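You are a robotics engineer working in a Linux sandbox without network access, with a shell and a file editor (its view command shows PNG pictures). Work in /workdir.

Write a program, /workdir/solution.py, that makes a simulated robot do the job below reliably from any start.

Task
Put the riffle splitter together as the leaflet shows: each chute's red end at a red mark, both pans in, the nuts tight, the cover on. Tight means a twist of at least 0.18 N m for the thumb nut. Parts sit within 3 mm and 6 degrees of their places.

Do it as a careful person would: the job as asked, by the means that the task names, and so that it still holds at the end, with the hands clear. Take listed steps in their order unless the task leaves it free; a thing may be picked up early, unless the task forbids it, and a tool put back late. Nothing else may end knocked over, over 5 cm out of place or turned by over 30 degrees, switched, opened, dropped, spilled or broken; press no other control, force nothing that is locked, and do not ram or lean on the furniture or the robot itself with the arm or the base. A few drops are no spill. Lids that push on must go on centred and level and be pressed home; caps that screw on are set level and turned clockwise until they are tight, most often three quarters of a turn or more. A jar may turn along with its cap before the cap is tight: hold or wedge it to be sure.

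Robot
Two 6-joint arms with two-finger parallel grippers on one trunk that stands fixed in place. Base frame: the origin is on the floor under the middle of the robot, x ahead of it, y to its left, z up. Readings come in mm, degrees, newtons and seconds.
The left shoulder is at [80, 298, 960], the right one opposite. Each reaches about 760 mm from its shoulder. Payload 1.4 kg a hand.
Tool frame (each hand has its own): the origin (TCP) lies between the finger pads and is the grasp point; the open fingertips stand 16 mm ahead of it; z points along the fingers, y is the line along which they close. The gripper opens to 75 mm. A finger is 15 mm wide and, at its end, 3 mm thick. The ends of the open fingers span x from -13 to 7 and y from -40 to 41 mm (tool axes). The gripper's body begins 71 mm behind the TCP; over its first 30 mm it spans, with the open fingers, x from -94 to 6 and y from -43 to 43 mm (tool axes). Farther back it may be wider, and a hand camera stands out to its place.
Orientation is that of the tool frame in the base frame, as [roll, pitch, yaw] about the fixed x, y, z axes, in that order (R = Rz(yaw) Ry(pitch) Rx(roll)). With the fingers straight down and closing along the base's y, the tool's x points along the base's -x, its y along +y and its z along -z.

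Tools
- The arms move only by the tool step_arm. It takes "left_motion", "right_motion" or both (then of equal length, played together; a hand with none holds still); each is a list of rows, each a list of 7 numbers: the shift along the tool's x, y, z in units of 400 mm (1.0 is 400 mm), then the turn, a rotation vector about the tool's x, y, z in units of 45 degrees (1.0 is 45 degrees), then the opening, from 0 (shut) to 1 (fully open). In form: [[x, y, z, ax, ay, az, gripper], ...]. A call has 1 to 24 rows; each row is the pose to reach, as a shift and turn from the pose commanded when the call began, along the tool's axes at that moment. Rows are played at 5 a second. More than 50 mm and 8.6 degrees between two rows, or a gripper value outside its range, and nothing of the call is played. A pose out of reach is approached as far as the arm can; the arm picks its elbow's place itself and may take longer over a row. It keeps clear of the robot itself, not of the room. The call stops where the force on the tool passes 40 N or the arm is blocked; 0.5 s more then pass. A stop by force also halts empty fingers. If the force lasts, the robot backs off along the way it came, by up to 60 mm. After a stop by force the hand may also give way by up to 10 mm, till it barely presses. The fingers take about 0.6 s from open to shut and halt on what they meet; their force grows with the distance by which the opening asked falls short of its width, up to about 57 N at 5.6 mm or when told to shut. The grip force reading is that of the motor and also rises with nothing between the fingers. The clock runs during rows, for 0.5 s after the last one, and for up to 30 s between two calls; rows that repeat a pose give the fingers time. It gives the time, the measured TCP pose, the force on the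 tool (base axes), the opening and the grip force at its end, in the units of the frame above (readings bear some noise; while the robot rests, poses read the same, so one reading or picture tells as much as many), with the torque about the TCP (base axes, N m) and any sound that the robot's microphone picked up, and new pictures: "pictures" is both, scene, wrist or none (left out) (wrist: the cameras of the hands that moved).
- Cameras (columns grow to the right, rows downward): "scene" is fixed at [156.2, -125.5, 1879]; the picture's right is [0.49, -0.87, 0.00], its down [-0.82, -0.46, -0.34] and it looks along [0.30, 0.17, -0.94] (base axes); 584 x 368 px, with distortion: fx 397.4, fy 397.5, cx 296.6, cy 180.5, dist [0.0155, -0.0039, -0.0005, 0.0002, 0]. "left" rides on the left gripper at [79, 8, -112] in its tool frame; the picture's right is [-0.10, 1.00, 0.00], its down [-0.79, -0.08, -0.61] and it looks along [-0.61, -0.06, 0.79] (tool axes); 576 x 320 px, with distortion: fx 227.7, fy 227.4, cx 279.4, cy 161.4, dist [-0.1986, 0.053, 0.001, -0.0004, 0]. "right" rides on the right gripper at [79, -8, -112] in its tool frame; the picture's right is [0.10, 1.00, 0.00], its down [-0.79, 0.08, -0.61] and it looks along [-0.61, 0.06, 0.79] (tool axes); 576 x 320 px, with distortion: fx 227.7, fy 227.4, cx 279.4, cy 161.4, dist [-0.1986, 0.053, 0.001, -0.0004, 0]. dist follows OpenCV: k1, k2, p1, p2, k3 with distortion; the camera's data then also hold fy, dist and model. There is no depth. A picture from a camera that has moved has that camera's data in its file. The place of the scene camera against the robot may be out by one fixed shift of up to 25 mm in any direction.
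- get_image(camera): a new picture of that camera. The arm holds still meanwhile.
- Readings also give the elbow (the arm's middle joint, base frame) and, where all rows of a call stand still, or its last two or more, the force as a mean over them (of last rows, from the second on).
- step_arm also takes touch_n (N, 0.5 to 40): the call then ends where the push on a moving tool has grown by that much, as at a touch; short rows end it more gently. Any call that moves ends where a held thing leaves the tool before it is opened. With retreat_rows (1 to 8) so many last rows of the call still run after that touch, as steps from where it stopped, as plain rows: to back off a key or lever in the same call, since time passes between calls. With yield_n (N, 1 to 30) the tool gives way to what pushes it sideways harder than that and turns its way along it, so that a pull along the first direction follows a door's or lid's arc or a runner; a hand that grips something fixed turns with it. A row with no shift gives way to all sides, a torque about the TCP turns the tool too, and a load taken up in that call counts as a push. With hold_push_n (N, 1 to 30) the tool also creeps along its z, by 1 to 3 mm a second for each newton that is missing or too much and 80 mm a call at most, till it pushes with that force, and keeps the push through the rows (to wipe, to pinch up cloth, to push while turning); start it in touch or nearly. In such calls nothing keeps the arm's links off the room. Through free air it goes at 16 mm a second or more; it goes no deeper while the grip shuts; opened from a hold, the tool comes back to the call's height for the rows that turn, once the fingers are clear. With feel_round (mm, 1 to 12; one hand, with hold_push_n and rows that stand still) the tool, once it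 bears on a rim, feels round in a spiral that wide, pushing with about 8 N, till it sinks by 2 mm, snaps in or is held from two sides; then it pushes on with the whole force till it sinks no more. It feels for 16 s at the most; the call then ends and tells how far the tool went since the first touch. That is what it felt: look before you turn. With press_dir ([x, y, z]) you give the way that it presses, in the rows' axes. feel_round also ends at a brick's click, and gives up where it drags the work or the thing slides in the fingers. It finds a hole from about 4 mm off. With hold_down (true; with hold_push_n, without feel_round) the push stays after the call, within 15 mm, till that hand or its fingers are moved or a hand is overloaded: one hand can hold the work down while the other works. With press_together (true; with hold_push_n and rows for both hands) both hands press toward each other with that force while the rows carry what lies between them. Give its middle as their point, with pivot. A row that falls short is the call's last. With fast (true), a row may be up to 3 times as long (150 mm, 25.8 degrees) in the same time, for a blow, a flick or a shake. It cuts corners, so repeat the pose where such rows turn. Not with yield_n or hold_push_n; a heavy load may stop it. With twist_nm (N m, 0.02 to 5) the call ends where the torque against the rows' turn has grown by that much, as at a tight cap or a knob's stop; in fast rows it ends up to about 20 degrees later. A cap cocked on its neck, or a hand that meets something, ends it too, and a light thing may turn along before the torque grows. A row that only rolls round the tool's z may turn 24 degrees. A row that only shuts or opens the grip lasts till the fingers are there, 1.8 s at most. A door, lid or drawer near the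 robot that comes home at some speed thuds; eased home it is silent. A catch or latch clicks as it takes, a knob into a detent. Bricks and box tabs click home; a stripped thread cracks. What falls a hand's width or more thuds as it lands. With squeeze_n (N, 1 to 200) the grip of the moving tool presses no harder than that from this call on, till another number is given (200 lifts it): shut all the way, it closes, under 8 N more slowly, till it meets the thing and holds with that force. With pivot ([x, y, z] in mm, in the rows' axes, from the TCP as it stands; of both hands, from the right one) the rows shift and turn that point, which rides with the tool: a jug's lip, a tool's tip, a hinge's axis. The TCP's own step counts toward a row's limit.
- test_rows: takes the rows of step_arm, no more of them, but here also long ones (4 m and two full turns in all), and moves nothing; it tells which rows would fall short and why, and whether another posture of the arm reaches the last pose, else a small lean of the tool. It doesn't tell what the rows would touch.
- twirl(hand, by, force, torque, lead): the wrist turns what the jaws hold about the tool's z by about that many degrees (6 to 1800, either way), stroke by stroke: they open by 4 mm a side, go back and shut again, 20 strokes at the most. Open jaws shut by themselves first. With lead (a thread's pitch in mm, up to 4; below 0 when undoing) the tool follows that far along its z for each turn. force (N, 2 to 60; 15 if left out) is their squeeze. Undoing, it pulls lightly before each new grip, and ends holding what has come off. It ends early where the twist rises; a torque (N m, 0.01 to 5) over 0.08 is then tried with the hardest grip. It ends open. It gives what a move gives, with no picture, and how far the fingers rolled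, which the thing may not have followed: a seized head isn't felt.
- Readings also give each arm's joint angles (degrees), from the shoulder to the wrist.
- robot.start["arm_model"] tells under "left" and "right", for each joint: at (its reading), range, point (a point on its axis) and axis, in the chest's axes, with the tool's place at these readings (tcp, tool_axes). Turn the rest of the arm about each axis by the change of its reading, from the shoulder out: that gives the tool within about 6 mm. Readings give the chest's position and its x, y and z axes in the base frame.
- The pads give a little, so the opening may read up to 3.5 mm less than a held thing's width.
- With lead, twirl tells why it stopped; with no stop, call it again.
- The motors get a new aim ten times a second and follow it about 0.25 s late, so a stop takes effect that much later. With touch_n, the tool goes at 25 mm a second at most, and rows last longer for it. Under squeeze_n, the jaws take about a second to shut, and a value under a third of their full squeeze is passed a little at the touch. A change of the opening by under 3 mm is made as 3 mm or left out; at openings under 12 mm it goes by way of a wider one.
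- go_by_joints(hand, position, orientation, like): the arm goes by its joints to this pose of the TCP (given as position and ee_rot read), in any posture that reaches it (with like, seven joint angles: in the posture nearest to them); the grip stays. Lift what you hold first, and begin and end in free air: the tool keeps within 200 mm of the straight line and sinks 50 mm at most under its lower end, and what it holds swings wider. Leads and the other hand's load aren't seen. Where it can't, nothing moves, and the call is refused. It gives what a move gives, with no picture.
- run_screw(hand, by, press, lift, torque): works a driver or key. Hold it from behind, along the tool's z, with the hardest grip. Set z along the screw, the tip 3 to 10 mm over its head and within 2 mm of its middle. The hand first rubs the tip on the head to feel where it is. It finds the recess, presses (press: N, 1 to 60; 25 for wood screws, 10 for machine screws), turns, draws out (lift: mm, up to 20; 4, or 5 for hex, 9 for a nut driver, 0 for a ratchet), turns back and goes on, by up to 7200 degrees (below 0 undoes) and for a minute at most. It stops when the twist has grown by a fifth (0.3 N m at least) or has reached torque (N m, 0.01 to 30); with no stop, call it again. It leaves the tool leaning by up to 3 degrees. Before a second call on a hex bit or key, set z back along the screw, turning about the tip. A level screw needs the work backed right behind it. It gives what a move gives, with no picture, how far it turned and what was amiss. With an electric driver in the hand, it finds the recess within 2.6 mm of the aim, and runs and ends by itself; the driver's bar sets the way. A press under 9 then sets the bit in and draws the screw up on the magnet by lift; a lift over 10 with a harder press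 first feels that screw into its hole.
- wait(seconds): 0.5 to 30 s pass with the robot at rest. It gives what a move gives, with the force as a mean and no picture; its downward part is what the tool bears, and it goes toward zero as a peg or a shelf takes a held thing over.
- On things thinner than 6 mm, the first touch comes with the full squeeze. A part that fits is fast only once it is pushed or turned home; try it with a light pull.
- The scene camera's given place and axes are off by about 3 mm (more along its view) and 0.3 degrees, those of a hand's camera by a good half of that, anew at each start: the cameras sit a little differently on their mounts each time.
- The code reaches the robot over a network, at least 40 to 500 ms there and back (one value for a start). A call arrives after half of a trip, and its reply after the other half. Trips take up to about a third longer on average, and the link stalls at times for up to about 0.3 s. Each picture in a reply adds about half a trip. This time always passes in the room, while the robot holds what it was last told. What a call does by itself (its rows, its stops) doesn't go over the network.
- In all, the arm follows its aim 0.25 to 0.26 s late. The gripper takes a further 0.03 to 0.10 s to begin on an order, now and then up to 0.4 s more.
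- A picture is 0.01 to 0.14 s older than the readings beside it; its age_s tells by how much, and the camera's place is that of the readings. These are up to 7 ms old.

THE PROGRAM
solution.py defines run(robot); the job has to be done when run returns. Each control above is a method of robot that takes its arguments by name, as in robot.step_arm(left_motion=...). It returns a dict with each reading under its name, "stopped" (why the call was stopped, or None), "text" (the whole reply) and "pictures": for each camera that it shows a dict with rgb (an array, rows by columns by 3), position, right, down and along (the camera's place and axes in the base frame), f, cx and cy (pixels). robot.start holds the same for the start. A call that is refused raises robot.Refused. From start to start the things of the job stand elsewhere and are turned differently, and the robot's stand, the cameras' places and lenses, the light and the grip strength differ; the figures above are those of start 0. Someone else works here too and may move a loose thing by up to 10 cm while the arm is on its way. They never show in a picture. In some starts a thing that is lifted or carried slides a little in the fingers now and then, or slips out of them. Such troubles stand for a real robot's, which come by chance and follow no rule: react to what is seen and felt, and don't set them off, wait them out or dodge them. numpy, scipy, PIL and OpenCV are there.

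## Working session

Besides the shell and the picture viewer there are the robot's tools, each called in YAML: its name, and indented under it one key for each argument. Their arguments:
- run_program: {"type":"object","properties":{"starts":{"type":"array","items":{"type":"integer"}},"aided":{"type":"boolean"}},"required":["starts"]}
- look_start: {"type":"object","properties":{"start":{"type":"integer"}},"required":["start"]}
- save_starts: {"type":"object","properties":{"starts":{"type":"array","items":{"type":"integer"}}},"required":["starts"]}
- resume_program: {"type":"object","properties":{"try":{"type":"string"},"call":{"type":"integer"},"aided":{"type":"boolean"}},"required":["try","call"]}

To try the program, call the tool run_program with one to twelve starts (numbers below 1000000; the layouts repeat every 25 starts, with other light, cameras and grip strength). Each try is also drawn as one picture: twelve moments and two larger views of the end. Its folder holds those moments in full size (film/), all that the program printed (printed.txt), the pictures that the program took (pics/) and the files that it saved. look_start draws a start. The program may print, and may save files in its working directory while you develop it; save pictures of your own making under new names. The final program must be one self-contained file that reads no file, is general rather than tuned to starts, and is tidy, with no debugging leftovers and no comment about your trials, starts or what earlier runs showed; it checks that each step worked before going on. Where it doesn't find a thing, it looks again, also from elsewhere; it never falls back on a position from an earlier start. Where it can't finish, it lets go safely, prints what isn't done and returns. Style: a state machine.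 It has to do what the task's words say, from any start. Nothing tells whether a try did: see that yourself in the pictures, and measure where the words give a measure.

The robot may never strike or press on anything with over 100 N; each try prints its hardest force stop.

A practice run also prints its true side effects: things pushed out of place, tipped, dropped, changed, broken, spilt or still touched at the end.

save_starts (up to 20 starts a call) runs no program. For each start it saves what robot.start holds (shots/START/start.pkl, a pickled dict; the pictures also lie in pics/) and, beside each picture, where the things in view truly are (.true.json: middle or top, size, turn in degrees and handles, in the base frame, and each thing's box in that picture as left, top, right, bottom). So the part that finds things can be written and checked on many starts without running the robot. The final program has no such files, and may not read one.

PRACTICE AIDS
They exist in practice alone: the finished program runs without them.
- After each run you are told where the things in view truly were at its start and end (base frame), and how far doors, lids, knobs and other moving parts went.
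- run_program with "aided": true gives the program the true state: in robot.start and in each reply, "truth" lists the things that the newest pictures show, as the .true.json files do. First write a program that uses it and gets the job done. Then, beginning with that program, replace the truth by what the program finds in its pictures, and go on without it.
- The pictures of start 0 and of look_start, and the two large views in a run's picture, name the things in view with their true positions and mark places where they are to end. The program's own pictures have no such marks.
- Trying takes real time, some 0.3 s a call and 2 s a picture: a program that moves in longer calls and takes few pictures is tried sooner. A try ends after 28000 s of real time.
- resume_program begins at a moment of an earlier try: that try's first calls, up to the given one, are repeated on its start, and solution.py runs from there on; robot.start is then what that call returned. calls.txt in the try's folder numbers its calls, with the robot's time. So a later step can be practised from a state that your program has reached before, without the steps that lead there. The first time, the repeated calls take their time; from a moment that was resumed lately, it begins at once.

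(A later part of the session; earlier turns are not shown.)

```bash
cd /workdir; cat src/k_hands.py src/l_nuts.py
```

```text
# ---------------------------------------------------------------- handling the parts

SLOP = dict(chute=(.3, 1.5, .3), pan=(2, 1.5, 1), hopper=(3, 1.5, 1), nut=(.5, 3, .5), cover=(1, 2, 1.5))   # degrees in the fingers
SWEEPS = ((3.5, 6), (4.5, 8), (3, 5), (5, 9), (4, 7), (6, 9))           # how far to rub, slowly one way and fast the other
PAN_SWINGS = ((5, 9), (8, 13), (3, 11), (10, 15))                     # how far outward a pan starts, and how far inward it is led
UNLIMITED = 200                                                       # the squeeze that stands for the full one


class Hands(Eyes):
    """Takes parts, sets them down and fits them, watching each through the hand's camera."""

    def confirm(self, arm, part):
        """Makes sure that a part is still where it was seen."""
        part.unsettle(RESTING * 9)
        view = self.look(arm)
        self.refit(part, view, arm, spread(6, 6, .1, .1, .1, 8), 0.35)
        self.review(arm, view)
        if part.holder is self.frame and part.match < 0.2 < part.shown / 80:
            self.lose(part, arm)
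        if part not in self.belief.parts:
            raise Trouble('the %s is not where it was' % part.kind)
        if part.shape is SHAPES['toppled']:
            self.tell_top(arm, part, view)

    def tell_top(self, arm, chute, view):
        """Tells whether a chute that stands shows its open top or its red end."""
        upright = min(chute.pose, chute.pose @ FLIP, key=tilt_of)
        opened = openness(self.belief, view, arm.camera()[0], upright) if tilt_of(upright) < 20 else None
        note('  openness', opened)  # DEV
        if opened is not None:
            chute.shape = SHAPES['chute' if opened > 1 else 'toppled']
            chute.put(None, upright if opened > 1 else upright @ FLIP, 0)
            chute.unsettle(TUMBLED / 4)

    def look_at_load(self, arm, watcher=None, slide=1.0):
        """Looks at a held part, which may have slid between the pads."""
        load = arm.load()
        if not arm.gripping():
            raise Trouble('the %s has slipped' % load.kind)
        load.unsettle(spread(slide, .05, slide, *np.multiply(SLOP[load.kind], (1, min(1, 2 * slide), min(1, 2 * slide)))))
        view = self.look(watcher or arm)
        if not watcher:
            self.refit(load, view, arm, spread(4, .05, 4, .5, 7, .5))
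        note('  held', gap(SAME, arm.grip.pose @ load.pose).round(1), load.shown, load.match)  # DEV
        truth(self, load)  # DEV

    def take(self, part, arm, grip):
        guide, seen = Guide(arm, arm, SAME, part, (2, 1.2, 1.5, 1.5, 2.5, 1.5)), part.where()

        def above(height):
            return inv(part.where()) @ shift(z=height) @ part.where() @ grip.pose

        self.use(arm)
        arm.travel(guide.tool(above(HOVER)), grip.opening, look=True)
        self.confirm(arm, part)
        if np.abs(gap(seen, part.where())).max() > 14:
            raise Trouble('the %s has been moved' % part.kind)
        guide.settle(above(HOVER), (14, 14, 18, 9, 9, 9), 2)
        guide.steer(above(20))
        guide.settle(above(20), (5, 3, 5, 4, 5, 4), 2)
        guide.steer(grip.pose, look=True)
        self.look(arm)
        guide.settle(grip.pose, (2.5, 2.5, 2.5, 2.5, 4, 2.5), 3)
        miss = guide.miss(grip.pose)
        arm.grip = grip
        arm.fingers(0, squeeze_n=UNLIMITED)
        note('  take', miss.round(1), 'width', arm.width, part.shown, part.match)  # DEV
        if not arm.gripping():
            arm.fingers(grip.opening)
            part.unsettle(spread(8, 8, 0, 0, 0, 10))
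            raise Trouble('the fingers missed the %s' % part.kind)
        tool = grip.pose @ shift(y=-grip.aside) @ nudge(SAME, -miss * (1, 0, 1, 0, 1, 0))
        part.source, part.seat = part.where(), None
        part.put(arm, arm.where() @ inv(tool), about(tool, spread(1.2, .15, 1.2, *SLOP[part.kind])))
        arm.rise(HOVER, look=True)
        self.look_at_load(arm, slide=0.5)

    def let_go(self, arm, opening, holder, pose, doubt):
        """Opens the fingers and lifts them off; the part is expected at pose on its new holder."""
        part = arm.load()
        arm.fingers(opening)
        part.put(holder, holder.where() @ pose if holder else pose, doubt)
        if holder:
            self.unchecked.append(part)
        arm.rise(HOVER, look=True)

    def set_down(self, move):
        arm, place = move.arm, shift(*move.goal[:3, 3])
        guide = Guide(arm, move.part, inv(move.goal) @ place, Part(self.belief, None, place, None), (2, 2, 1, 1, 1, 2))
        arm.travel(guide.tool(shift(z=HOVER)), look=True)
        self.look_at_load(arm, slide=2)
        guide.steer(shift(z=9))
        guide.settle(shift(z=6), (4, 4, 4, 2.5, 2.5, 4), 2)
        guide.steer(shift(z=-2.5), free=False)
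        note('  down', guide.miss(SAME).round(1))  # DEV
        rest = place @ flat(*guide.where()[:2, 3], 0, yaw_of(guide.where())) @ inv(guide.point)
        self.let_go(arm, move.grip.opening, None, rest, about(guide.point, ON_BENCH))
        self.confirm(arm, move.part)

    def guide_load(self, move, point, tolerance):
        """A guide for that point of the load which is to end at point on the frame."""
        return Guide(move.arm, move.part, inv(move.goal) @ shift(*point), self.frame, tolerance)

    def bring(self, guide, goal):
        """Carries the load to goal over the frame, and looks at both."""
        guide.arm.travel(guide.tool(goal), look=True)
        self.look_at_load(guide.arm, slide=2)
        if self.frame.match < 0.25 < self.frame.shown / 160:
            self.belief.loosen(self.frame.index, spread(15, 15, 0, 0, 0, 4))
            guide.arm.fixed = False
            raise Trouble('the frame is not where it was')

    def fit_chute(self, move):
        """Dips the chute's near corner into the slot, then levels it, and lets it drop the last bit."""
        slot = move.goal[1, 3]
        guide = self.guide_load(move, (-CHUTE_END, slot, SLOT_FLOOR), (1.3, .4, 1.8, 1, 2, .7))
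        gate = -1.5 * np.sign(slot) * (abs(slot) > 4 * SLOT_PITCH)          # a tower stands close by each end slot

        def at(x, y, z, pitch=10):
            return shift(x - CHUTE_END, slot + y, z) @ ry(-pitch)

        self.bring(guide, at(3, gate, 128))
        for _, sweep in SWEEPS:
            if guide.height() > SHELF_TOP - 6:
                guide.settle(at(3, gate, 120), (5, 1.4 if gate else 2.4, 10, 3, 4, 2.5), 4)
                guide.steer(at(3, gate, 99), free=False)
                guide.rub(lambda x, y: at(3, gate + y, SHELF_TOP - 3), (0, sweep), SHELF_TOP - 6, 1)
            if guide.height() < SHELF_TOP - 6:
                guide.settle(at(3, 0, 97), (2.2, .7, 3.5, 1.5, 3, 1), 3)
                guide.steer(at(3, 0, 83), free=False)
                guide.rub(lambda x, y: at(3 + x, y, RAIL_TOP - 3), (3, sweep), RAIL_TOP - 4, 1)
                note('  dip', guide.miss(at(3, 0, 82)).round(1))  # DEV
            if guide.height() < RAIL_TOP - 3:
                guide.steer(at(-3, 0, 82, 8), free=False)
                guide.steer(at(-2, 0, 76, 0), free=False)
                note('  level', guide.miss(at(-2, 0, 76, 0)).round(1))  # DEV
                if apply(guide.where(), 2 * CHUTE_END * EX)[2] < RAIL_TOP - 5.5:
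                    return self.let_go(move.arm, move.grip.width + 9, self.frame, move.goal, spread(1, 1, 3, 2, 2, 1))
            move.arm.glide(guide.tool(at(3, gate, max(guide.height() + 9, 102))), look=True)
            self.look_at_load(move.arm)
        raise Trouble('the chute does not go into its slot')

    def fit_pan(self, move):
        """Rests the pan's front on the bay's outer rim and slides it in against the inner one; then the same with its held end."""
        arm, end, back = move.arm, grip_end(move.goal, move.grip), max(move.along, PAN_BACK)
        guide = self.guide_load(move, move.goal[:3, 3] - end * PAN_END * EY, (1, 1, 1.5, .8, 1.5, .6))

        def at(*station):
            return pan_pose(move.goal, end, *station) @ guide.point

        def highest(y):
            return apply(guide.where(), corners_of((-26, 26), (end * y,), (0,)))[:, 2].max()

        self.bring(guide, at(10, 10, back, 30, 8))
        for out, far in PAN_SWINGS:
            guide.steer(at(out, 4, back + out / 2, 16, 8, 3), look=True)
            self.look_at_load(arm, slide=0.3)
            guide.settle(at(out, 4, back + out / 2, 14, 8, 3), (3, 4, 4, 2.5, 3, 1.5), 2)
            guide.slide([at(out, 4, back + out / 2, 0, 8, 3), at(-far, 3, back, -1, 8, 3), at(-far / 2, 2, back, -2, 8)], look=True)
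            self.look_at_load(arm, slide=0.3)
            note('  front', guide.miss(at(0, 0, back, 0, 8)).round(1), round(highest(0) - PLATE_TOP, 1))  # DEV
            if highest(0) < RIM_TOP - 3:
                break
        else:
            raise Trouble('the pan does not go into its bay')
        y, slope = move.along or -8, pan_slope(move.along)
        for out, far in PAN_SWINGS:
            guide.slide([at(-1, out / 2, y, -1, max(slope + 2, 5)), at(-1, out / 2, y, -1, slope - 0.5, 2), at(-3, -far, y, -1, slope - 0.7, 2),
                         at(-2, -3, y, -2, slope - 0.7), at(0, 0, move.along, -1, slope)], look=True)
            self.look_at_load(arm, slide=0.3)
            note('  rear', guide.miss(at(0, 0, move.along, 0, slope)).round(1), round(highest(0) - PLATE_TOP, 1), round(highest(2 * PAN_END) - PLATE_TOP, 1))  # DEV
            if move.along or highest(2 * PAN_END) < RIM_TOP - 3:
                break
        rest = pan_pose(move.goal, end, y=end * (guide.where() @ inv(guide.point))[1, 3] if move.along else 0, slope=slope)
        self.let_go(arm, move.grip.width + RELEASE, self.frame, rest, spread(1.5, 2.5, 2, 1.5, 2.5, 1))

    def push_pan(self, pan, goal, end, push):
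        """Pushes a pan along its bay with the fingertips until it drops in."""
        arm = push.arm
        guide = Guide(arm, arm, push.tip, self.frame, (.8, .8, 1.5, 3, 3, 3))

        def at(back, up=0):
            return push.place @ shift(0, end * back, up)

        self.use(arm)
        arm.travel(guide.tool(at(end * pan.pose[1, 3] + 12, HOVER)), PUSH_OPENING, look=True)
        self.look(arm)
        guide.steer(at(end * pan.pose[1, 3] + 12, 15))
        guide.settle(at(end * pan.pose[1, 3] + 8), (2, 5, 3, 5, 5, 5), 3)
        self.unchecked.append(pan)
        for along in (40, 10, 0, -1.5, -3, -5):
            if along < end * pan.pose[1, 3] - 1.5:
                arm.glide(guide.tool(at(along)), 3, free=False, look=True)
                reached = min(end * (guide.where()[1, 3] - push.place[1, 3]), end * pan.pose[1, 3])
                pose = pan_pose(goal, end, y=max(reached, -2), slope=pan_slope(reached))
                pan.put(self.frame, self.frame.where() @ pose, spread(2, 2.5, 1.5, 1, 1, 1.2))
                self.look(arm)
                note('  pushed', along, round(reached, 1), gap(goal, pan.pose).round(1), pan.shown, pan.match)  # DEV
                truth(self, pan)  # DEV
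        arm.glide(guide.tool(at(14, 4)))
        arm.rise(HOVER, look=True)

    def thread(self, guide, at, sweep):
        """Lowers a hole of the load over a stud, along at(z, x, y); says whether it is on."""
        guide.steer(at(STUD_TOP + 8), look=True)
        self.look_at_load(guide.arm, slide=0.3)
        guide.settle(at(STUD_TOP + 4), 2 * guide.tolerance, 4)
        guide.steer(at(STUD_TOP - 6), free=False)
        guide.rub(lambda x, y: at(STUD_TOP - 2, x, y), sweep, STUD_TOP - 6)
        guide.steer(at(STUD_TOP - 11), free=False, look=True)
        self.look_at_load(guide.arm, slide=0.3)
        note('  on stud', guide.miss(at(STUD_TOP)).round(1))  # DEV
        return self.on_stud(guide)

    @staticmethod
    def on_stud(guide):
        x, y, z = guide.where()[:3, 3]
        return z < STUD_TOP - 4.3 and np.hypot(x, abs(y) - STUD_Y) < 6

    def fit_hopper(self, move):
        """Threads the near ear onto its stud, then swings the far ear onto the other while the free hand watches."""
        arm, end = move.arm, grip_end(move.goal, move.grip)
        watcher = next(other for other in self.arms if other is not arm)
        near, far = (self.guide_load(move, (0, k * STUD_Y, SHELF_TOP), tolerance)
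                     for k, tolerance in ((end, (.45, .45, 1.5, .6, .8, .6)), (-end, (.6, 1.5, 1.5, .6, .8, .3))))

        def at(z, x=0, y=0, slope=4.5, yaw=0):
            return shift(x, end * STUD_Y + y, z) @ rz(yaw) @ rx(-end * slope)

        def beyond(slope, x=0, y=0):
            return at(119, 0, y, slope, np.degrees(end * x / (2 * STUD_Y))) @ shift(y=-2 * end * STUD_Y)

        self.bring(near, at(150))
        self.look_at(watcher, apply(self.frame.where(), (0, -end * STUD_Y, STUD_TOP)), 40 * end, 24, 70)
        for slow, fast in 2 * SWEEPS:
            if not (self.on_stud(near) or self.thread(near, at, (slow, fast))):
                continue
            for _ in range(3):
                self.look_at_load(arm, watcher, 0.1)
                note('  far ear', far.miss(beyond(4)).round(1))  # DEV
                if np.all(np.abs(far.miss(beyond(4))[[0, 2, 4]]) < (2.5, 6, 2.5)):
                    break
                far.steer(beyond(4), free=False)
            far.steer(beyond(1), free=False)
            far.rub(lambda y, x: beyond(2, x, y), (slow, 1.6 * fast), STUD_TOP - 7)
            far.steer(beyond(0), free=False)
            self.look_at_load(arm, watcher, 0.1)
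            note('  far in', far.miss(beyond(0)).round(1), near.height())  # DEV
            if self.on_stud(far) and self.on_stud(near):
                break
        else:
            raise Trouble('the hopper does not go onto the studs')
        near.steer(at(SHELF_TOP - 2, slope=0), free=False)
        self.let_go(arm, move.grip.width + RELEASE, self.frame, move.goal, spread(1, 1, 3, 1, 2, .5))
        self.look(watcher)

    def fit_nut(self, move):
        """Lowers the nut over its stud until it rests on the thread."""
        guide = self.guide_load(move, move.goal[:3, 3], (.45, .45, 1.5, 1.2, 1.2, 4))

        def at(z, x=0, y=0):
            return shift(x, move.goal[1, 3] + y, z)

        self.bring(guide, at(160))
        if not any(self.thread(guide, at, sweep) for sweep in 2 * SWEEPS):
            raise Trouble('the nut does not go onto its stud')
        self.let_go(move.arm, move.grip.width + RELEASE, self.frame, move.goal, spread(1, 1, 3, 2, 2, .1))

    def fit_cover(self, move):
        """Dips one corner of the cover's plug into the hopper, slides it into the hopper's corner, and levels it."""
        arm, whole = move.arm, self.guide_load(move, move.goal[:3, 3], (.5, .5, 1.5, .5, .8, .4))
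        self.bring(whole, shift(z=COVER_SEAT + HOVER))
        for (i, j), sweep in zip(2 * ((-1, -1), (-1, 1), (1, -1), (1, 1)), SWEEPS):
            corner = self.guide_load(move, (i * PLUG[0], j * PLUG[1], COVER_SEAT), (1.2, 1.2, 1.5, .6, 1, .4))

            def at(out, z, slant):
                return shift(i * (PLUG[0] + out), j * (PLUG[1] + out), COVER_SEAT + z) @ ry(5 * i * slant) @ rx(-2.5 * j * slant)

            corner.steer(at(-5, 17, 1), look=True)
            self.look_at_load(arm, slide=0.3)
            corner.settle(at(-5, 13, 1), (2.5, 2.5, 3, 1.2, 2, .7), 3)
            corner.steer(at(-5, 1, 1), free=False)
            corner.steer(at(7, 1, 1), free=False)
            corner.steer(at(5, -3, 0), free=False)
            note('  corner', corner.miss(at(0, 0, 0)).round(1), whole.height())  # DEV
            whole.rub(lambda x, y: shift(x, y, COVER_SEAT), sweep, COVER_SEAT + 1)
            whole.steer(shift(z=COVER_SEAT - 4), free=False, look=True)
            self.look_at_load(arm, slide=0.3)
            note('  cover', whole.miss(shift(z=COVER_SEAT)).round(1))  # DEV
            if whole.height() < COVER_SEAT + 2.8 and lift(move.part.shape, whole.where()) < COVER_SEAT + 5.5:
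                break
        self.let_go(arm, move.grip.width + RELEASE, self.frame, move.goal, spread(2, 2, 3, 1, 2, 1))


# ---------------------------------------------------------------- tightening a nut

NUT_OPENING = 38.0
LIGHT, FIRM, HARDEST = 18, 45, 60                       # squeezes in N; a light grip slips on a nut that is down
TIGHT, TIGHT_ENOUGH = 0.3, 0.24                         # N m beyond the joints' friction; the task asks for 0.18
PITCH = 1.0


class Wrench:
    """Turns a nut down clockwise, stroke by stroke, and proves it tight."""

    def __init__(self, eyes, nut):
        self.eyes, self.nut, self.stud = eyes, nut, shift(y=np.sign(nut.pose[1, 3]) * STUD_Y)
        self.arm, self.lean, self.yaws = max((self.stroke(arm, lean) for arm in eyes.arms for lean in (10, 18, 25, 32, 40, 47)),
                                             key=lambda way: min(len(way[2]), 11) - way[1] / 100)
        if len(self.yaws) < 4:
            raise Trouble('there is no room to turn the nut')
        self.guide = Guide(self.arm, self.arm, SAME, eyes.frame, (1.5, 1.5, 1.5, 2, 2, 3))
        note('strokes', self.arm.side, self.lean, self.yaws[0], self.yaws[-1])  # DEV

    def hand(self, z, yaw, lean=None):
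        return self.stud @ shift(z=z) @ round_hold(5, yaw, lean or self.lean)

    def stroke(self, arm, lean):
        """The longest run of turns that this arm can make round the nut at this lean."""
        obstacles, best, run = self.eyes.belief.walls + [(part.shape, part.where()) for part in self.eyes.belief.parts
                                                         if part is not self.nut], [], []
        for yaw in range(130, -131, -10):
            pose = self.eyes.frame.where() @ self.hand(NUT_SEAT - 0.6, yaw, lean)
            free = (arm.room(pose) > 5 and arm.room(shift(z=HOVER) @ pose) > 3
                    and clearance(hand_pieces(arm.sign, pose, NUT_OPENING), obstacles, 4) > 3)
            run = run + [yaw] if free else []
            best = max(best, run, key=len)
        return arm, lean, best

    def height(self):
        """Looks how far down the nut is."""
        self.eyes.belief.loosen(self.nut.index, spread(.1, .1, .8, .1, .1, 0))
        self.eyes.look(self.arm)
        if self.nut.match < 0.2:
            raise Trouble('the nut is not on its stud')
        return self.nut.pose[2, 3]

    def twist(self, z, yaws, squeeze, look=False):
        """One stroke and the way back; gives the twist felt at its end, and whether the fingers kept their hold."""
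        arm, options = self.arm, dict(fingers=0, squeeze_n=squeeze) if squeeze else {}
        self.guide.settle(self.hand(z, yaws[0]), (2.5, 2.5, 2.5, 3, 3, 6), 3)
        with suppress(Stopped):
            self.guide.trace([self.hand(z - 1.5, yaw) for yaw in yaws[1:]], free=False, **options)
        moment, miss = arm.reply[arm.side + '_moment'][2], self.guide.miss(self.hand(z, yaws[-1]))
        held = not arm.reply['stopped'] and 23.5 < arm.width < 28 and abs(miss[0]) < 3.5
        note('  twist', squeeze, round(z, 1), moment, arm.width, miss.round(1))  # DEV
        turned = [yaw for yaw in yaws[:-1] if yaw > yaws[-1] + np.linalg.norm(miss[3:])]
        if arm.reply['stopped']:
            with suppress(Stopped):
                arm.fingers(NUT_OPENING)
        self.guide.trace([self.hand(z, yaw) for yaw in turned[::-1] or yaws[:1]], fingers=NUT_OPENING, look=look)
        return moment, held

    def prove(self, z):
        """Short firm strokes; says whether the nut bears their twist."""
        middle, best = self.yaws[len(self.yaws) // 2], 0.0
        short = np.linspace(middle + 10, middle - 10, 6)
        self.guide.trace([self.hand(z, yaw) for yaw in self.yaws if yaw > middle])
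        idle = self.twist(z, short, 0)[0]
        for squeeze in (FIRM, HARDEST, HARDEST, HARDEST):
            moment, held = self.twist(z, short, squeeze)
            best = max(best, moment - idle)
            if best > TIGHT or held and moment - idle < 0.12:
                break
        if best < TIGHT_ENOUGH:
            self.guide.trace([self.hand(z, yaw) for yaw in self.yaws[::-1] if yaw > middle])
        return best >= TIGHT_ENOUGH

    def tighten(self):
        arm, z, span = self.arm, self.nut.pose[2, 3], self.yaws[0] - self.yaws[-1]
        self.eyes.use(arm)
        arm.travel(self.guide.tool(self.hand(z + 25, self.yaws[0])), NUT_OPENING, look=True)
        z, moments, losses = self.height(), [], 0
        self.guide.settle(self.hand(z + 12, self.yaws[0]), (4, 4, 4, 4, 4, 8), 2)
        for count in range(int(10 * 360 / span)):
            look = count % 3 == 2 or z < NUT_SEAT + 1 or losses > 0
            moment, held = self.twist(z, self.yaws, LIGHT, look)
            moments.append(moment)
            z, losses = self.height() if look else z - PITCH * span / 360, 0 if held else losses + 1
            resisting = not held or moment > np.percentile(moments, 30) + 0.07
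            if (z < NUT_SEAT + (2 if resisting else 0) or losses > 2) and self.prove(z):
                return arm.rise(HOVER, look=True)
            if losses > 4:
                break
        raise Trouble('the nut does not get tight')
```

```bash
cd /workdir; cat src/m_job.py; cat dev.py devlog.py
```

```text
# ---------------------------------------------------------------- the job as a state machine

State = Enum('State', 'SURVEY SEARCH CHOOSE TAKE SET_DOWN FIT PUSH CHECK TIGHTEN INSPECT RECOVER FINISH')
MOST_TROUBLES = 30
CONVINCING = dict(chute=(8, .33), pan=(35, .55), hopper=(8, .5), nut=(8, .4), cover=(20, .68))     # edge points, share that matches
PAN_STOPS = ((1, 0), *product((1, -1), (20, 45, PAN_SHORT)))                                       # where a pan may stick on its way in


class Job(Hands):
    """Each state is a method that does one step and returns the next state."""

    def __init__(self, robot):
        super().__init__(robot)
        self.steps, self.move, self.short_pan, self.inspected = [], None, None, True
        self.tight, self.failures, self.troubles = set(), Counter(), []

    def run(self):
        state = State.SURVEY
        while state:
            note('==', state.name)  # DEV
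            dump_job(self, state)  # DEV
            try:
                state = getattr(self, 'do_' + state.name.lower())()
            except (Trouble, self.robot.Refused) as trouble:
                note('TROUBLE', trouble)  # DEV
                self.troubles.append(str(trouble))
                state = State.RECOVER if len(self.troubles) < MOST_TROUBLES else State.FINISH

    # -- the state of the work

    def occupant(self, seat):
        return next((part for part in self.belief.parts if part.seat is seat), None)

    def open_seats(self):
        """The empty seats of the first step that is not complete."""
        return next(filter(None, ([seat for seat in step if not self.occupant(seat)] for step in self.steps)), [])

    def slack_nuts(self):
        return [nut for nut in self.parts('nut') if nut.seat and nut not in self.tight]

    def places(self, kind, part=None):
        """The poses in the seats of a kind that hold no other part, each with its seat."""
        return [(seat, pose) for step in self.steps for seat in step if seat.kind == kind and self.occupant(seat) in (None, part)
                for pose in seat.poses]

    def nearest(self, part):
        """The seat that a part on the frame is nearest to, its pose there, and the way from that to the part."""
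        return min(((seat, pose, gap(pose, part.pose)) for seat, pose in self.places(part.kind, part)),
                   key=lambda option: np.linalg.norm(option[2]))

    def in_place(self, part):
        seat, pose, offset = self.nearest(part)
        note('  seat', seat.name, offset.round(1), part.shown, part.match, round(lift(part.shape, part.pose) - pose[2, 3], 1))  # DEV
        truth(self, part)  # DEV
        if part.kind == 'nut':
            return np.abs(offset[:2]).max() < 3 and offset[2] < 3.5
        if part.kind in ('pan', 'cover'):                       # once these are down, the rim round them holds them in place
            return np.all(np.abs(offset) < (4.5, 5, 3.5, 4, 5, 4)) and lift(part.shape, part.pose) < pose[2, 3] + 5
        return np.all(np.abs(offset) < (2.8 if self.failures[part] else 2.4, 3, 2.5, 4, 5, 4))

    def short(self, part):
        """Whether this is a pan that has its front in its bay, but not yet its rear."""
        offset, front = np.abs(self.nearest(part)[2]), min(apply(part.pose, np.outer((1, -1), PAN_END * EY)), key=lambda end: end[2])
        return (part.kind == 'pan' and offset[0] < 6 and offset[1] > 2 and offset[2] > 2 and offset[3:].max() < 10
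                and front[2] < RIM_TOP - 2 and front[1] * part.pose[1, 3] < 0)

    def settled(self, part):
        """Whether the last picture shows clearly that a part lies in a seat, or can be pushed into one."""
        shown, match = CONVINCING[part.kind]
        return part.shown >= shown and part.match > match and (self.in_place(part) or self.short(part))

    def last_arm(self):
        return min(self.arms, key=lambda arm: (arm.picture is None, arm.parked))

    def planner(self):
        return Planner(self.arms, self.frame, self.bench, self.failures)

    # -- the states

    def do_survey(self):
        self.survey()
        self.steps = self.steps or leaflet_steps(self.label_votes > 0)
        return State.SEARCH if self.missing() else State.CHOOSE

    def do_search(self):
        """Looks for missing parts: where one was lost, and then all over the bench."""
        self.wary(True)
        while self.lost:
            arm, kind, pose = self.lost.pop()
            self.retrieve(arm, kind, pose, [pose for _, pose in self.places(kind)])
        for arm in sorted(self.arms, key=lambda arm: (arm.sign > 0) != bool({'chute', 'pan'} & set(self.missing()))):
            self.sweep(arm, SIDE_VIEWS[::-1], toppled=True)
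        self.wary(False)
        note('missing', self.missing())  # DEV
        return State.CHOOSE

    def do_choose(self):
        seats, self.move = self.open_seats(), None
        if not any(arm.load() for arm in self.arms):
            if self.unchecked:
                return State.CHECK
            if any(self.failures['turn', nut] < 4 for nut in self.slack_nuts()):
                return State.TIGHTEN
            if not self.inspected and (not seats or seats[0].kind == 'hopper'):
                return State.INSPECT
        if not seats:
            return State.FINISH
        spare = self.steps[1] if seats[0] in self.steps[0] else []
        self.move = move = self.planner().next_move(seats, spare)
        if not move:
            self.troubles.append('no way to fill the seat of the %s' % seats[0].name)
            self.failures['plans'] += 1
            self.unchecked = [part for part in self.belief.parts if part.holder is self.frame and not part.seat]
            return State.SEARCH if self.failures['plans'] < 4 else State.FINISH
        note('MOVE', move.part.kind, move.part.where()[:3, 3].round(), move.arm.side, 'to', move.seat.name if move.seat else move.goal[:2, 3].round(), 'cost', round(move.cost, 1), 'lean', round(np.degrees(np.arcsin(-move.grip.pose[2, 0]))), 'along', move.along)  # DEV
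        return State.TAKE if not move.arm.load() else State.FIT if move.seat else State.SET_DOWN

    def do_take(self):
        self.failures['since the take'] = 0
        self.take(self.move.part, self.move.arm, self.move.grip)
        return State.FIT if self.move.seat else State.SET_DOWN

    def do_set_down(self):
        self.set_down(self.move)
        return State.CHOOSE

    def do_fit(self):
        getattr(self, 'fit_' + self.move.part.kind)(self.move)
        self.inspected = False
        return State.CHECK

    def do_check(self):
        """Looks, if need be from more sides, whether a part on the frame has come to rest in a seat."""
        part, arm = self.unchecked.pop(), self.last_arm()
        part.seat, view, goal = None, self.look(arm), self.nearest(part)[1]
        others = [pan_pose(goal, end, y=along, slope=pan_slope(along)) for end, along in PAN_STOPS if part.kind == 'pan']
        if not self.settled(part):
            self.use(arm)
            for pose in self.viewpoints(arm, part, view)[:3]:
                arm.travel(pose, 0, look=True)
                part.unsettle(spread(1, 1, 2, 1, 1, 1))
                self.refit(part, self.look(arm), arm, spread(3, 3, 9, 5, 7, 3), CONVINCING[part.kind][1] + 0.1, others)
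                if self.settled(part):
                    break
        if part.match < 0.2:
            self.lose(part, arm)
        elif self.in_place(part) and (part.kind != 'cover' or self.settled(part) or self.failures[part] > 1):
            part.seat = self.nearest(part)[0]
            return State.CHOOSE
        elif self.short(part) and self.failures['push', part] < 3:
            self.short_pan = part
            return State.PUSH
        self.failures[part] += 1
        del self.failures['push', part]
        raise Trouble('the %s is not in its seat' % part.kind)

    def do_push(self):
        pan = self.short_pan
        self.failures['push', pan] += 1
        goal, end = self.nearest(pan)[1], int(np.sign(pan.pose[1, 3]))
        push = self.planner().pushes(pan, goal, end, abs(pan.pose[1, 3]))
        if not push:
            raise Trouble('there is no room to push the pan')
        note('push', push.arm.side, push.cost, push.place[:3, 3])  # DEV
        self.push_pan(pan, goal, end, push)
        return State.CHECK

    def do_tighten(self):
        nut = min(self.slack_nuts(), key=lambda nut: self.failures['turn', nut])
        self.failures['turn', nut] += 1
        try:
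            Wrench(self, nut).tighten()
        except Trouble:
            self.unchecked.append(nut)
            raise
        self.tight.add(nut)
        return State.CHOOSE

    def do_inspect(self):
        """Looks once more at the parts that lie loose in their seats: before the hopper hides the chutes, and at the end."""
        self.inspected, arm = True, self.last_arm()
        kinds = ('pan', 'chute' if self.open_seats() else 'cover')
        parts = [part for part in self.belief.parts if part.seat and part.kind in kinds]
        for part in parts:
            self.belief.loosen(part.index, spread(.5, .5, 1, .5, .5, .5))
        self.use(arm)
        self.look_at_frame(arm, *FRAME_VIEWS[1])
        self.look(arm)
        self.unchecked += [part for part in parts if part.shown >= 20 and (part.match < 0.15 or not self.in_place(part))]
        return State.CHOOSE

    def do_recover(self):
        """Gets the hands clear after a trouble, and notes what has been dropped and what has failed."""
        move, self.move = self.move, None
        if move:
            self.failures.update([move.part, move.seat and move.seat.name, 'since the take'])
            self.failures[move.part, move.arm, id(move.arm.grip if move.arm.load() else move.grip)] += 2
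            if self.failures[move.part] > 3 and move.part.holder is None and move.part in self.belief.parts:
                self.lose(move.part, move.arm)
        for arm in self.arms:
            if arm.load():
                arm.fingers(0)
                if not arm.gripping():
                    self.lose(arm.load(), arm)
            elif arm.opening < 1 < arm.width:
                arm.fingers(arm.width + RELEASE)
            if not arm.parked and clearance(arm.pieces(arm.where(), arm.width), arm.obstacles(), 12) < 12:
                arm.rise(HOVER)
        if not all(arm.fixed for arm in self.arms) or not self.steps:
            return State.SURVEY
        self.wary(False)
        return State.SEARCH if self.missing() and not any(arm.load() for arm in self.arms) else State.CHOOSE

    def do_finish(self):
        """Puts down what is held, takes the hands clear and tells what is not done."""
        for arm in 3 * self.arms:
            with suppress(Trouble, self.robot.Refused):
                if arm.load() and arm.gripping():
                    self.set_down(self.planner().put_away(arm.load()))
                arm.park()
        undone = ['the %s is not in place' % seat.name for step in self.steps or leaflet_steps(True) for seat in step if not self.occupant(seat)]
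        undone += ['the %s is not tight' % nut.seat.name for nut in self.slack_nuts()]
        print('Not done: %s. Last trouble: %s.' % ('; '.join(undone), self.troubles[-1]) if undone else 'The splitter is assembled.')


def run(robot):
    Job(robot).run()
import os; os.environ["OPENBLAS_NUM_THREADS"]="1"
import glob, pickle, sys, time, json, os
for _f in sorted(glob.glob('/workdir/src/*.py')): exec(compile(open(_f).read(), _f, 'exec'))
np.set_printoptions(precision=2, suppress=True, linewidth=200)
def cam_of(pic):
    T=np.eye(4); T[:3,:3]=Rotation.from_matrix(np.array([pic['right'],pic['down'],pic['along']]).T).as_matrix(); T[:3,3]=pic['position']; return T
def tool_of(rep,side):
    T=np.eye(4); T[:3,:3]=Rotation.from_euler('xyz',rep[side+'_ee_rot'],degrees=True).as_matrix(); T[:3,3]=rep[side+'_position']; return T
SIGN=dict(left=1,right=-1)
def qof(r,side): return joints_for(SIGN[side],tool_of(r,side))
def new_belief(r0):
    B=Belief(740.)
    for side in SIGN:
        Limb(B,SIGN[side],inv(tool_of(r0,side))@cam_of(r0['pictures'][side]))
    return B
def draw(B,view,limb,found=None,sc=2,parts=None):
    im=cv2.resize((255*(view.rgb/255)**.75).clip(0,255).astype(np.uint8),None,fx=sc,fy=sc,interpolation=cv2.INTER_CUBIC)
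    cam=limb.camera()[0]
    def dot(p,c,r=1.0): cv2.circle(im,tuple(np.round(((p+.5)*sc-.5)*16).astype(int)),int(16*r),c,-1,cv2.LINE_AA,4)
    if found is None:
        for part in parts or B.parts:
            pts,n,k=part.edges(view,cam)
            for p in view.project(apply(inv(cam)@part.where(),pts)): dot(p,(0,255,0))
    for part,pts,n,goals,w,sig,*_ in found or []:
        px=view.project(apply(inv(cam)@part.where(),pts)); m=np.sum((goals-px)*n,1)
        for p,g,ww,mm in zip(px,goals,w,m):
            dot(p,(0,255,0) if ww>0 and abs(mm)<1 else (255,255,0) if ww>0 else (255,0,255))
    return im
KIND={'splitter frame':'frame','chute':'chute','catch pan':'pan','hopper':'hopper','dust cover':'cover','thumb nut':'nut'}
def truth_parts(start):
    out={}
    for f in glob.glob(f'/workdir/shots/{start%25}/pics/*.true.json'):
        for t in json.load(open(f))['things']:
            if t['name'] in KIND: out[(KIND[t['name']],*t['centre'][:2])]=t['yaw']
    return [(k,flat(x,y,0,(yaw+90 if k=='chute' else wrap(yaw+90,180)))) for (k,x,y),yaw in out.items()]
def ortho(v,T,pose,xs,ys,z,res):
    X,Y=np.meshgrid(np.arange(xs[1],xs[0],-res),np.arange(ys[1],ys[0],-res),indexing='ij')
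    P=apply(inv(T)@pose,np.c_[X.ravel(),Y.ravel(),np.full(X.size,z)]); px=v.project(P).reshape(*X.shape,2)
    im=cv2.remap(v.rgb.astype(np.float32),px.astype(np.float32),None,cv2.INTER_CUBIC)
    return (255*(im.clip(0,255)/255)**.75).astype(np.uint8)
def grid(im,xs,ys,res,step=10):
    im=im.copy()
    for x in range(int(np.ceil(xs[0]/step))*step,int(xs[1])+1,step):
        r=int(round((xs[1]-x)/res)); cv2.line(im,(0,r),(12,r),(0,255,0),1); cv2.putText(im,str(x),(14,r+4),0,.4,(0,255,0),1)
        for y in range(int(np.ceil(ys[0]/step))*step,int(ys[1])+1,step): cv2.circle(im,(int(round((ys[1]-y)/res)),r),1,(0,255,0),-1)
    for y in range(int(np.ceil(ys[0]/step))*step,int(ys[1])+1,step):
        c=int(round((ys[1]-y)/res)); cv2.putText(im,str(y),(c-12,im.shape[0]-4),0,.4,(0,255,0),1)
    return im
ROOM=pickle.load(open('/workdir/tmp/room.pkl','rb'))
def room_of(st):
    r=ROOM[st%25]; F=[T for k,T in truth_parts(st) if k=='frame'][0]
    w=Shape(2000); w.box((r['back'],r['back']+100),(-900,900),(0,900),NOTHING,False); w.box((0,900),(r['right']-100,r['right']),(0,900),NOTHING,False)
    return w, flat(r['leaf'] or r['back']-140,F[1,3],0,0)
def load_pic(f):
    from PIL import Image
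    p=json.load(open(f[:-4]+'.json')); p['rgb']=np.array(Image.open(f).convert('RGB')); p.setdefault('f',p.get('fx')); return p
PAL=np.array([(0,0,0),(40,80,255),(190,190,190),(0,255,0),(130,80,30),(255,0,0)],np.uint8)
def mount_of(st,side):
    r0=pickle.load(open(f'/workdir/shots/{st%25}/start.pkl','rb')); return inv(tool_of(r0,side))@cam_of(r0['pictures'][side])
# dev-only: a robot wrapper that logs, and overlays of every observation
class Capped(BaseException): pass
class Logged:
    def __init__(self, robot):
        self.r=robot; self.start=robot.start; self.Refused=robot.Refused; self.n=0; self.t=0; self.clock=robot.start['clock']; self.last=robot.start; self.cap=1100; self.hook=None; self.truth=None
        self.tape=open('tape.pkl','wb'); pickle.dump(dict(robot.start),self.tape)
    def __getattr__(self, name):
        f=getattr(self.r,name)
        def call(**k):
            if self.n>=self.cap: raise Capped
            if self.hook: k=self.hook(name,k) or k
            t=time.time(); rep=f(**k); self.truth=rep.get('truth') or self.truth; self.t+=time.time()-t; self.n+=1; self.clock=rep.get('clock',self.clock); self.last=rep
            pickle.dump({a:(b if a!='pictures' or not b else {c:{**p,'rgb':None} for c,p in b.items()}) for a,b in rep.items()},self.tape); self.tape.flush()
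            if rep.get('stopped'): note('STOPPED',rep['stopped'][:90])
            for key in rep:
                if key not in self.start and key not in ('stopped','text','pictures','truth') and 'mean' not in key and 'allow a turn' not in key and key!='taken' and not key.lstrip().startswith('stop'): note('KEY',key,str(rep[key])[:90])
            return rep
        return call
LOG=open(os.environ.get('DEVLOG','log.txt'),'w'); ROB=[None]; SHOT=[0]; T0=time.time(); OBS=os.environ.get('DEVOBS','obs')
def note(*a):
    print(f'[{ROB[0].n} {ROB[0].clock:.0f}s {time.time()-T0:.0f}r]' if ROB[0] else '',*[np.round(x,2) if isinstance(x,(np.ndarray,float)) else x for x in a],file=LOG,flush=True)
def snap(B,view,limb,found,tag=''):
    os.makedirs(OBS,exist_ok=True); SHOT[0]+=1
    im=draw(B,view,limb,found)[::-1,::-1,::-1].copy(); cv2.putText(im,f'{SHOT[0]} {tag}',(5,25),0,.8,(0,255,255),2)
    cv2.imwrite(f'{OBS}/{SHOT[0]:03d}.jpg',im,[1,85])
    note('pic',SHOT[0],tag,' '.join(f'{p.kind[:2]}:{p.shown}/{p.match:.2f}' for p,*_ in found))
def which_start():
    return int(os.getcwd().split('start')[-1].split('_')[0])
def dump_state(E,name='state.pkl'):
    pickle.dump(dict(parts=[(p.kind,p.where()) for p in E.belief.parts],bench=(E.bench.pose,E.bench.half),errors=[a.errors for a in E.arms],height=E.belief.height,leaflet=E.belief.walls[1][1],label=E.label_votes,seen=E.bench.seen.astype(np.uint8),bare=E.bench.bare.astype(np.uint8)),open(name,'wb'))
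def dump_job(J,state):
    """State at the start of each state, so that a try can be resumed there."""
    if state.name not in ('CHOOSE','TAKE','FIT','TIGHTEN','SEARCH','PUSH','RECOVER','INSPECT','SET_DOWN'): return
    os.makedirs('states',exist_ok=True)
    shared={id(s):('shape',k) for k,s in SHAPES.items()}; shared[id(J.robot)]=('robot',)
    class P(pickle.Pickler):
        def persistent_id(self,o): return shared.get(id(o))
        def reducer_override(self,o):
            if isinstance(o,type) and o.__name__ in OWN: return str,('@'+o.__name__,)
            if type(o).__name__ in OWN and not isinstance(o,type):
                if isinstance(o,tuple): return list,(['@'+type(o).__name__,*o],)
                return dict,(),None,None,iter([('@',type(o).__name__),*[(k,v) for k,v in vars(o).items() if k not in('picture','reply')]])
            return NotImplemented
    try:
        tight=J.tight; J.tight=[J.belief.parts.index(n) for n in tight if n in J.belief.parts]; fails=J.failures; J.failures=Counter()
        with open(f'states/{ROB[0].n:04d}_{state.name}.pkl','wb') as f: P(f).dump(J)
    except Exception as e: note('dump failed',repr(e))
    J.tight=tight; J.failures=fails
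OWN={'Job','Belief','Arm','Part','Bench','Shape','Seat','Move','Grip'}
def load_job(path,robot):
    class U(pickle.Unpickler):
        def persistent_load(self,p): return SHAPES[p[1]] if p[0]=='shape' else robot
    seen={}
    def fix(o):
        if id(o) in seen: return seen[id(o)][0]
        if isinstance(o,dict) and '@' in o:
            n=object.__new__(globals()[o['@']]); seen[id(o)]=n,o
            for k,v in o.items():
                if k!='@': setattr(n,k,fix(v))
            return n
        if isinstance(o,list) and o and isinstance(o[0],str) and o[0][0]=='@': n=globals()[o[0][1:]](*map(fix,o[1:]))
        elif type(o) in (list,tuple): n=type(o)(map(fix,o))
        else: return o
        seen[id(o)]=n,o; return n
    J=fix(U(open(path,'rb')).load()); J.tight={J.belief.parts[i] for i in J.tight}
    for a in J.arms: a.picture=None
    return J

def truth(J,part):
    """truth against belief, on the frame"""
    t=getattr(ROB[0],'truth',None)
    if not t: return
    things=t['things'] if isinstance(t,dict) else t
    fr=[x for x in things if x['name']=='splitter frame']
    if fr: ROB[0].fr=fr[0]
    fr=getattr(ROB[0],'fr',None)
    if not fr: return
    yaw=wrap(fr['yaw']+90,180); by=yaw_of(J.frame.where()); yaw=np.clip(by,yaw-.5,yaw+.5)
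    F=inv(flat(*fr['centre'][:2],740,yaw)); mine=inv(J.frame.where())@part.where(); c=apply(mine,(0,0,part.shape.high[2]/2))
    cands=[(apply(F,x['centre']),x) for x in things if KIND.get(x['name'])==part.kind]
    if not cands: return
    p,x=min(cands,key=lambda o:np.linalg.norm(o[0]-c))
    note('    TRUE',p.round(1),'yaw',round(wrap(x['yaw']+90-yaw,180),1),'tilt',x['tilt'],'| err',(c-p).round(1),'yaw',round(wrap(yaw_of(mine),180),1),'tilt',round(tilt_of(mine),1))
```

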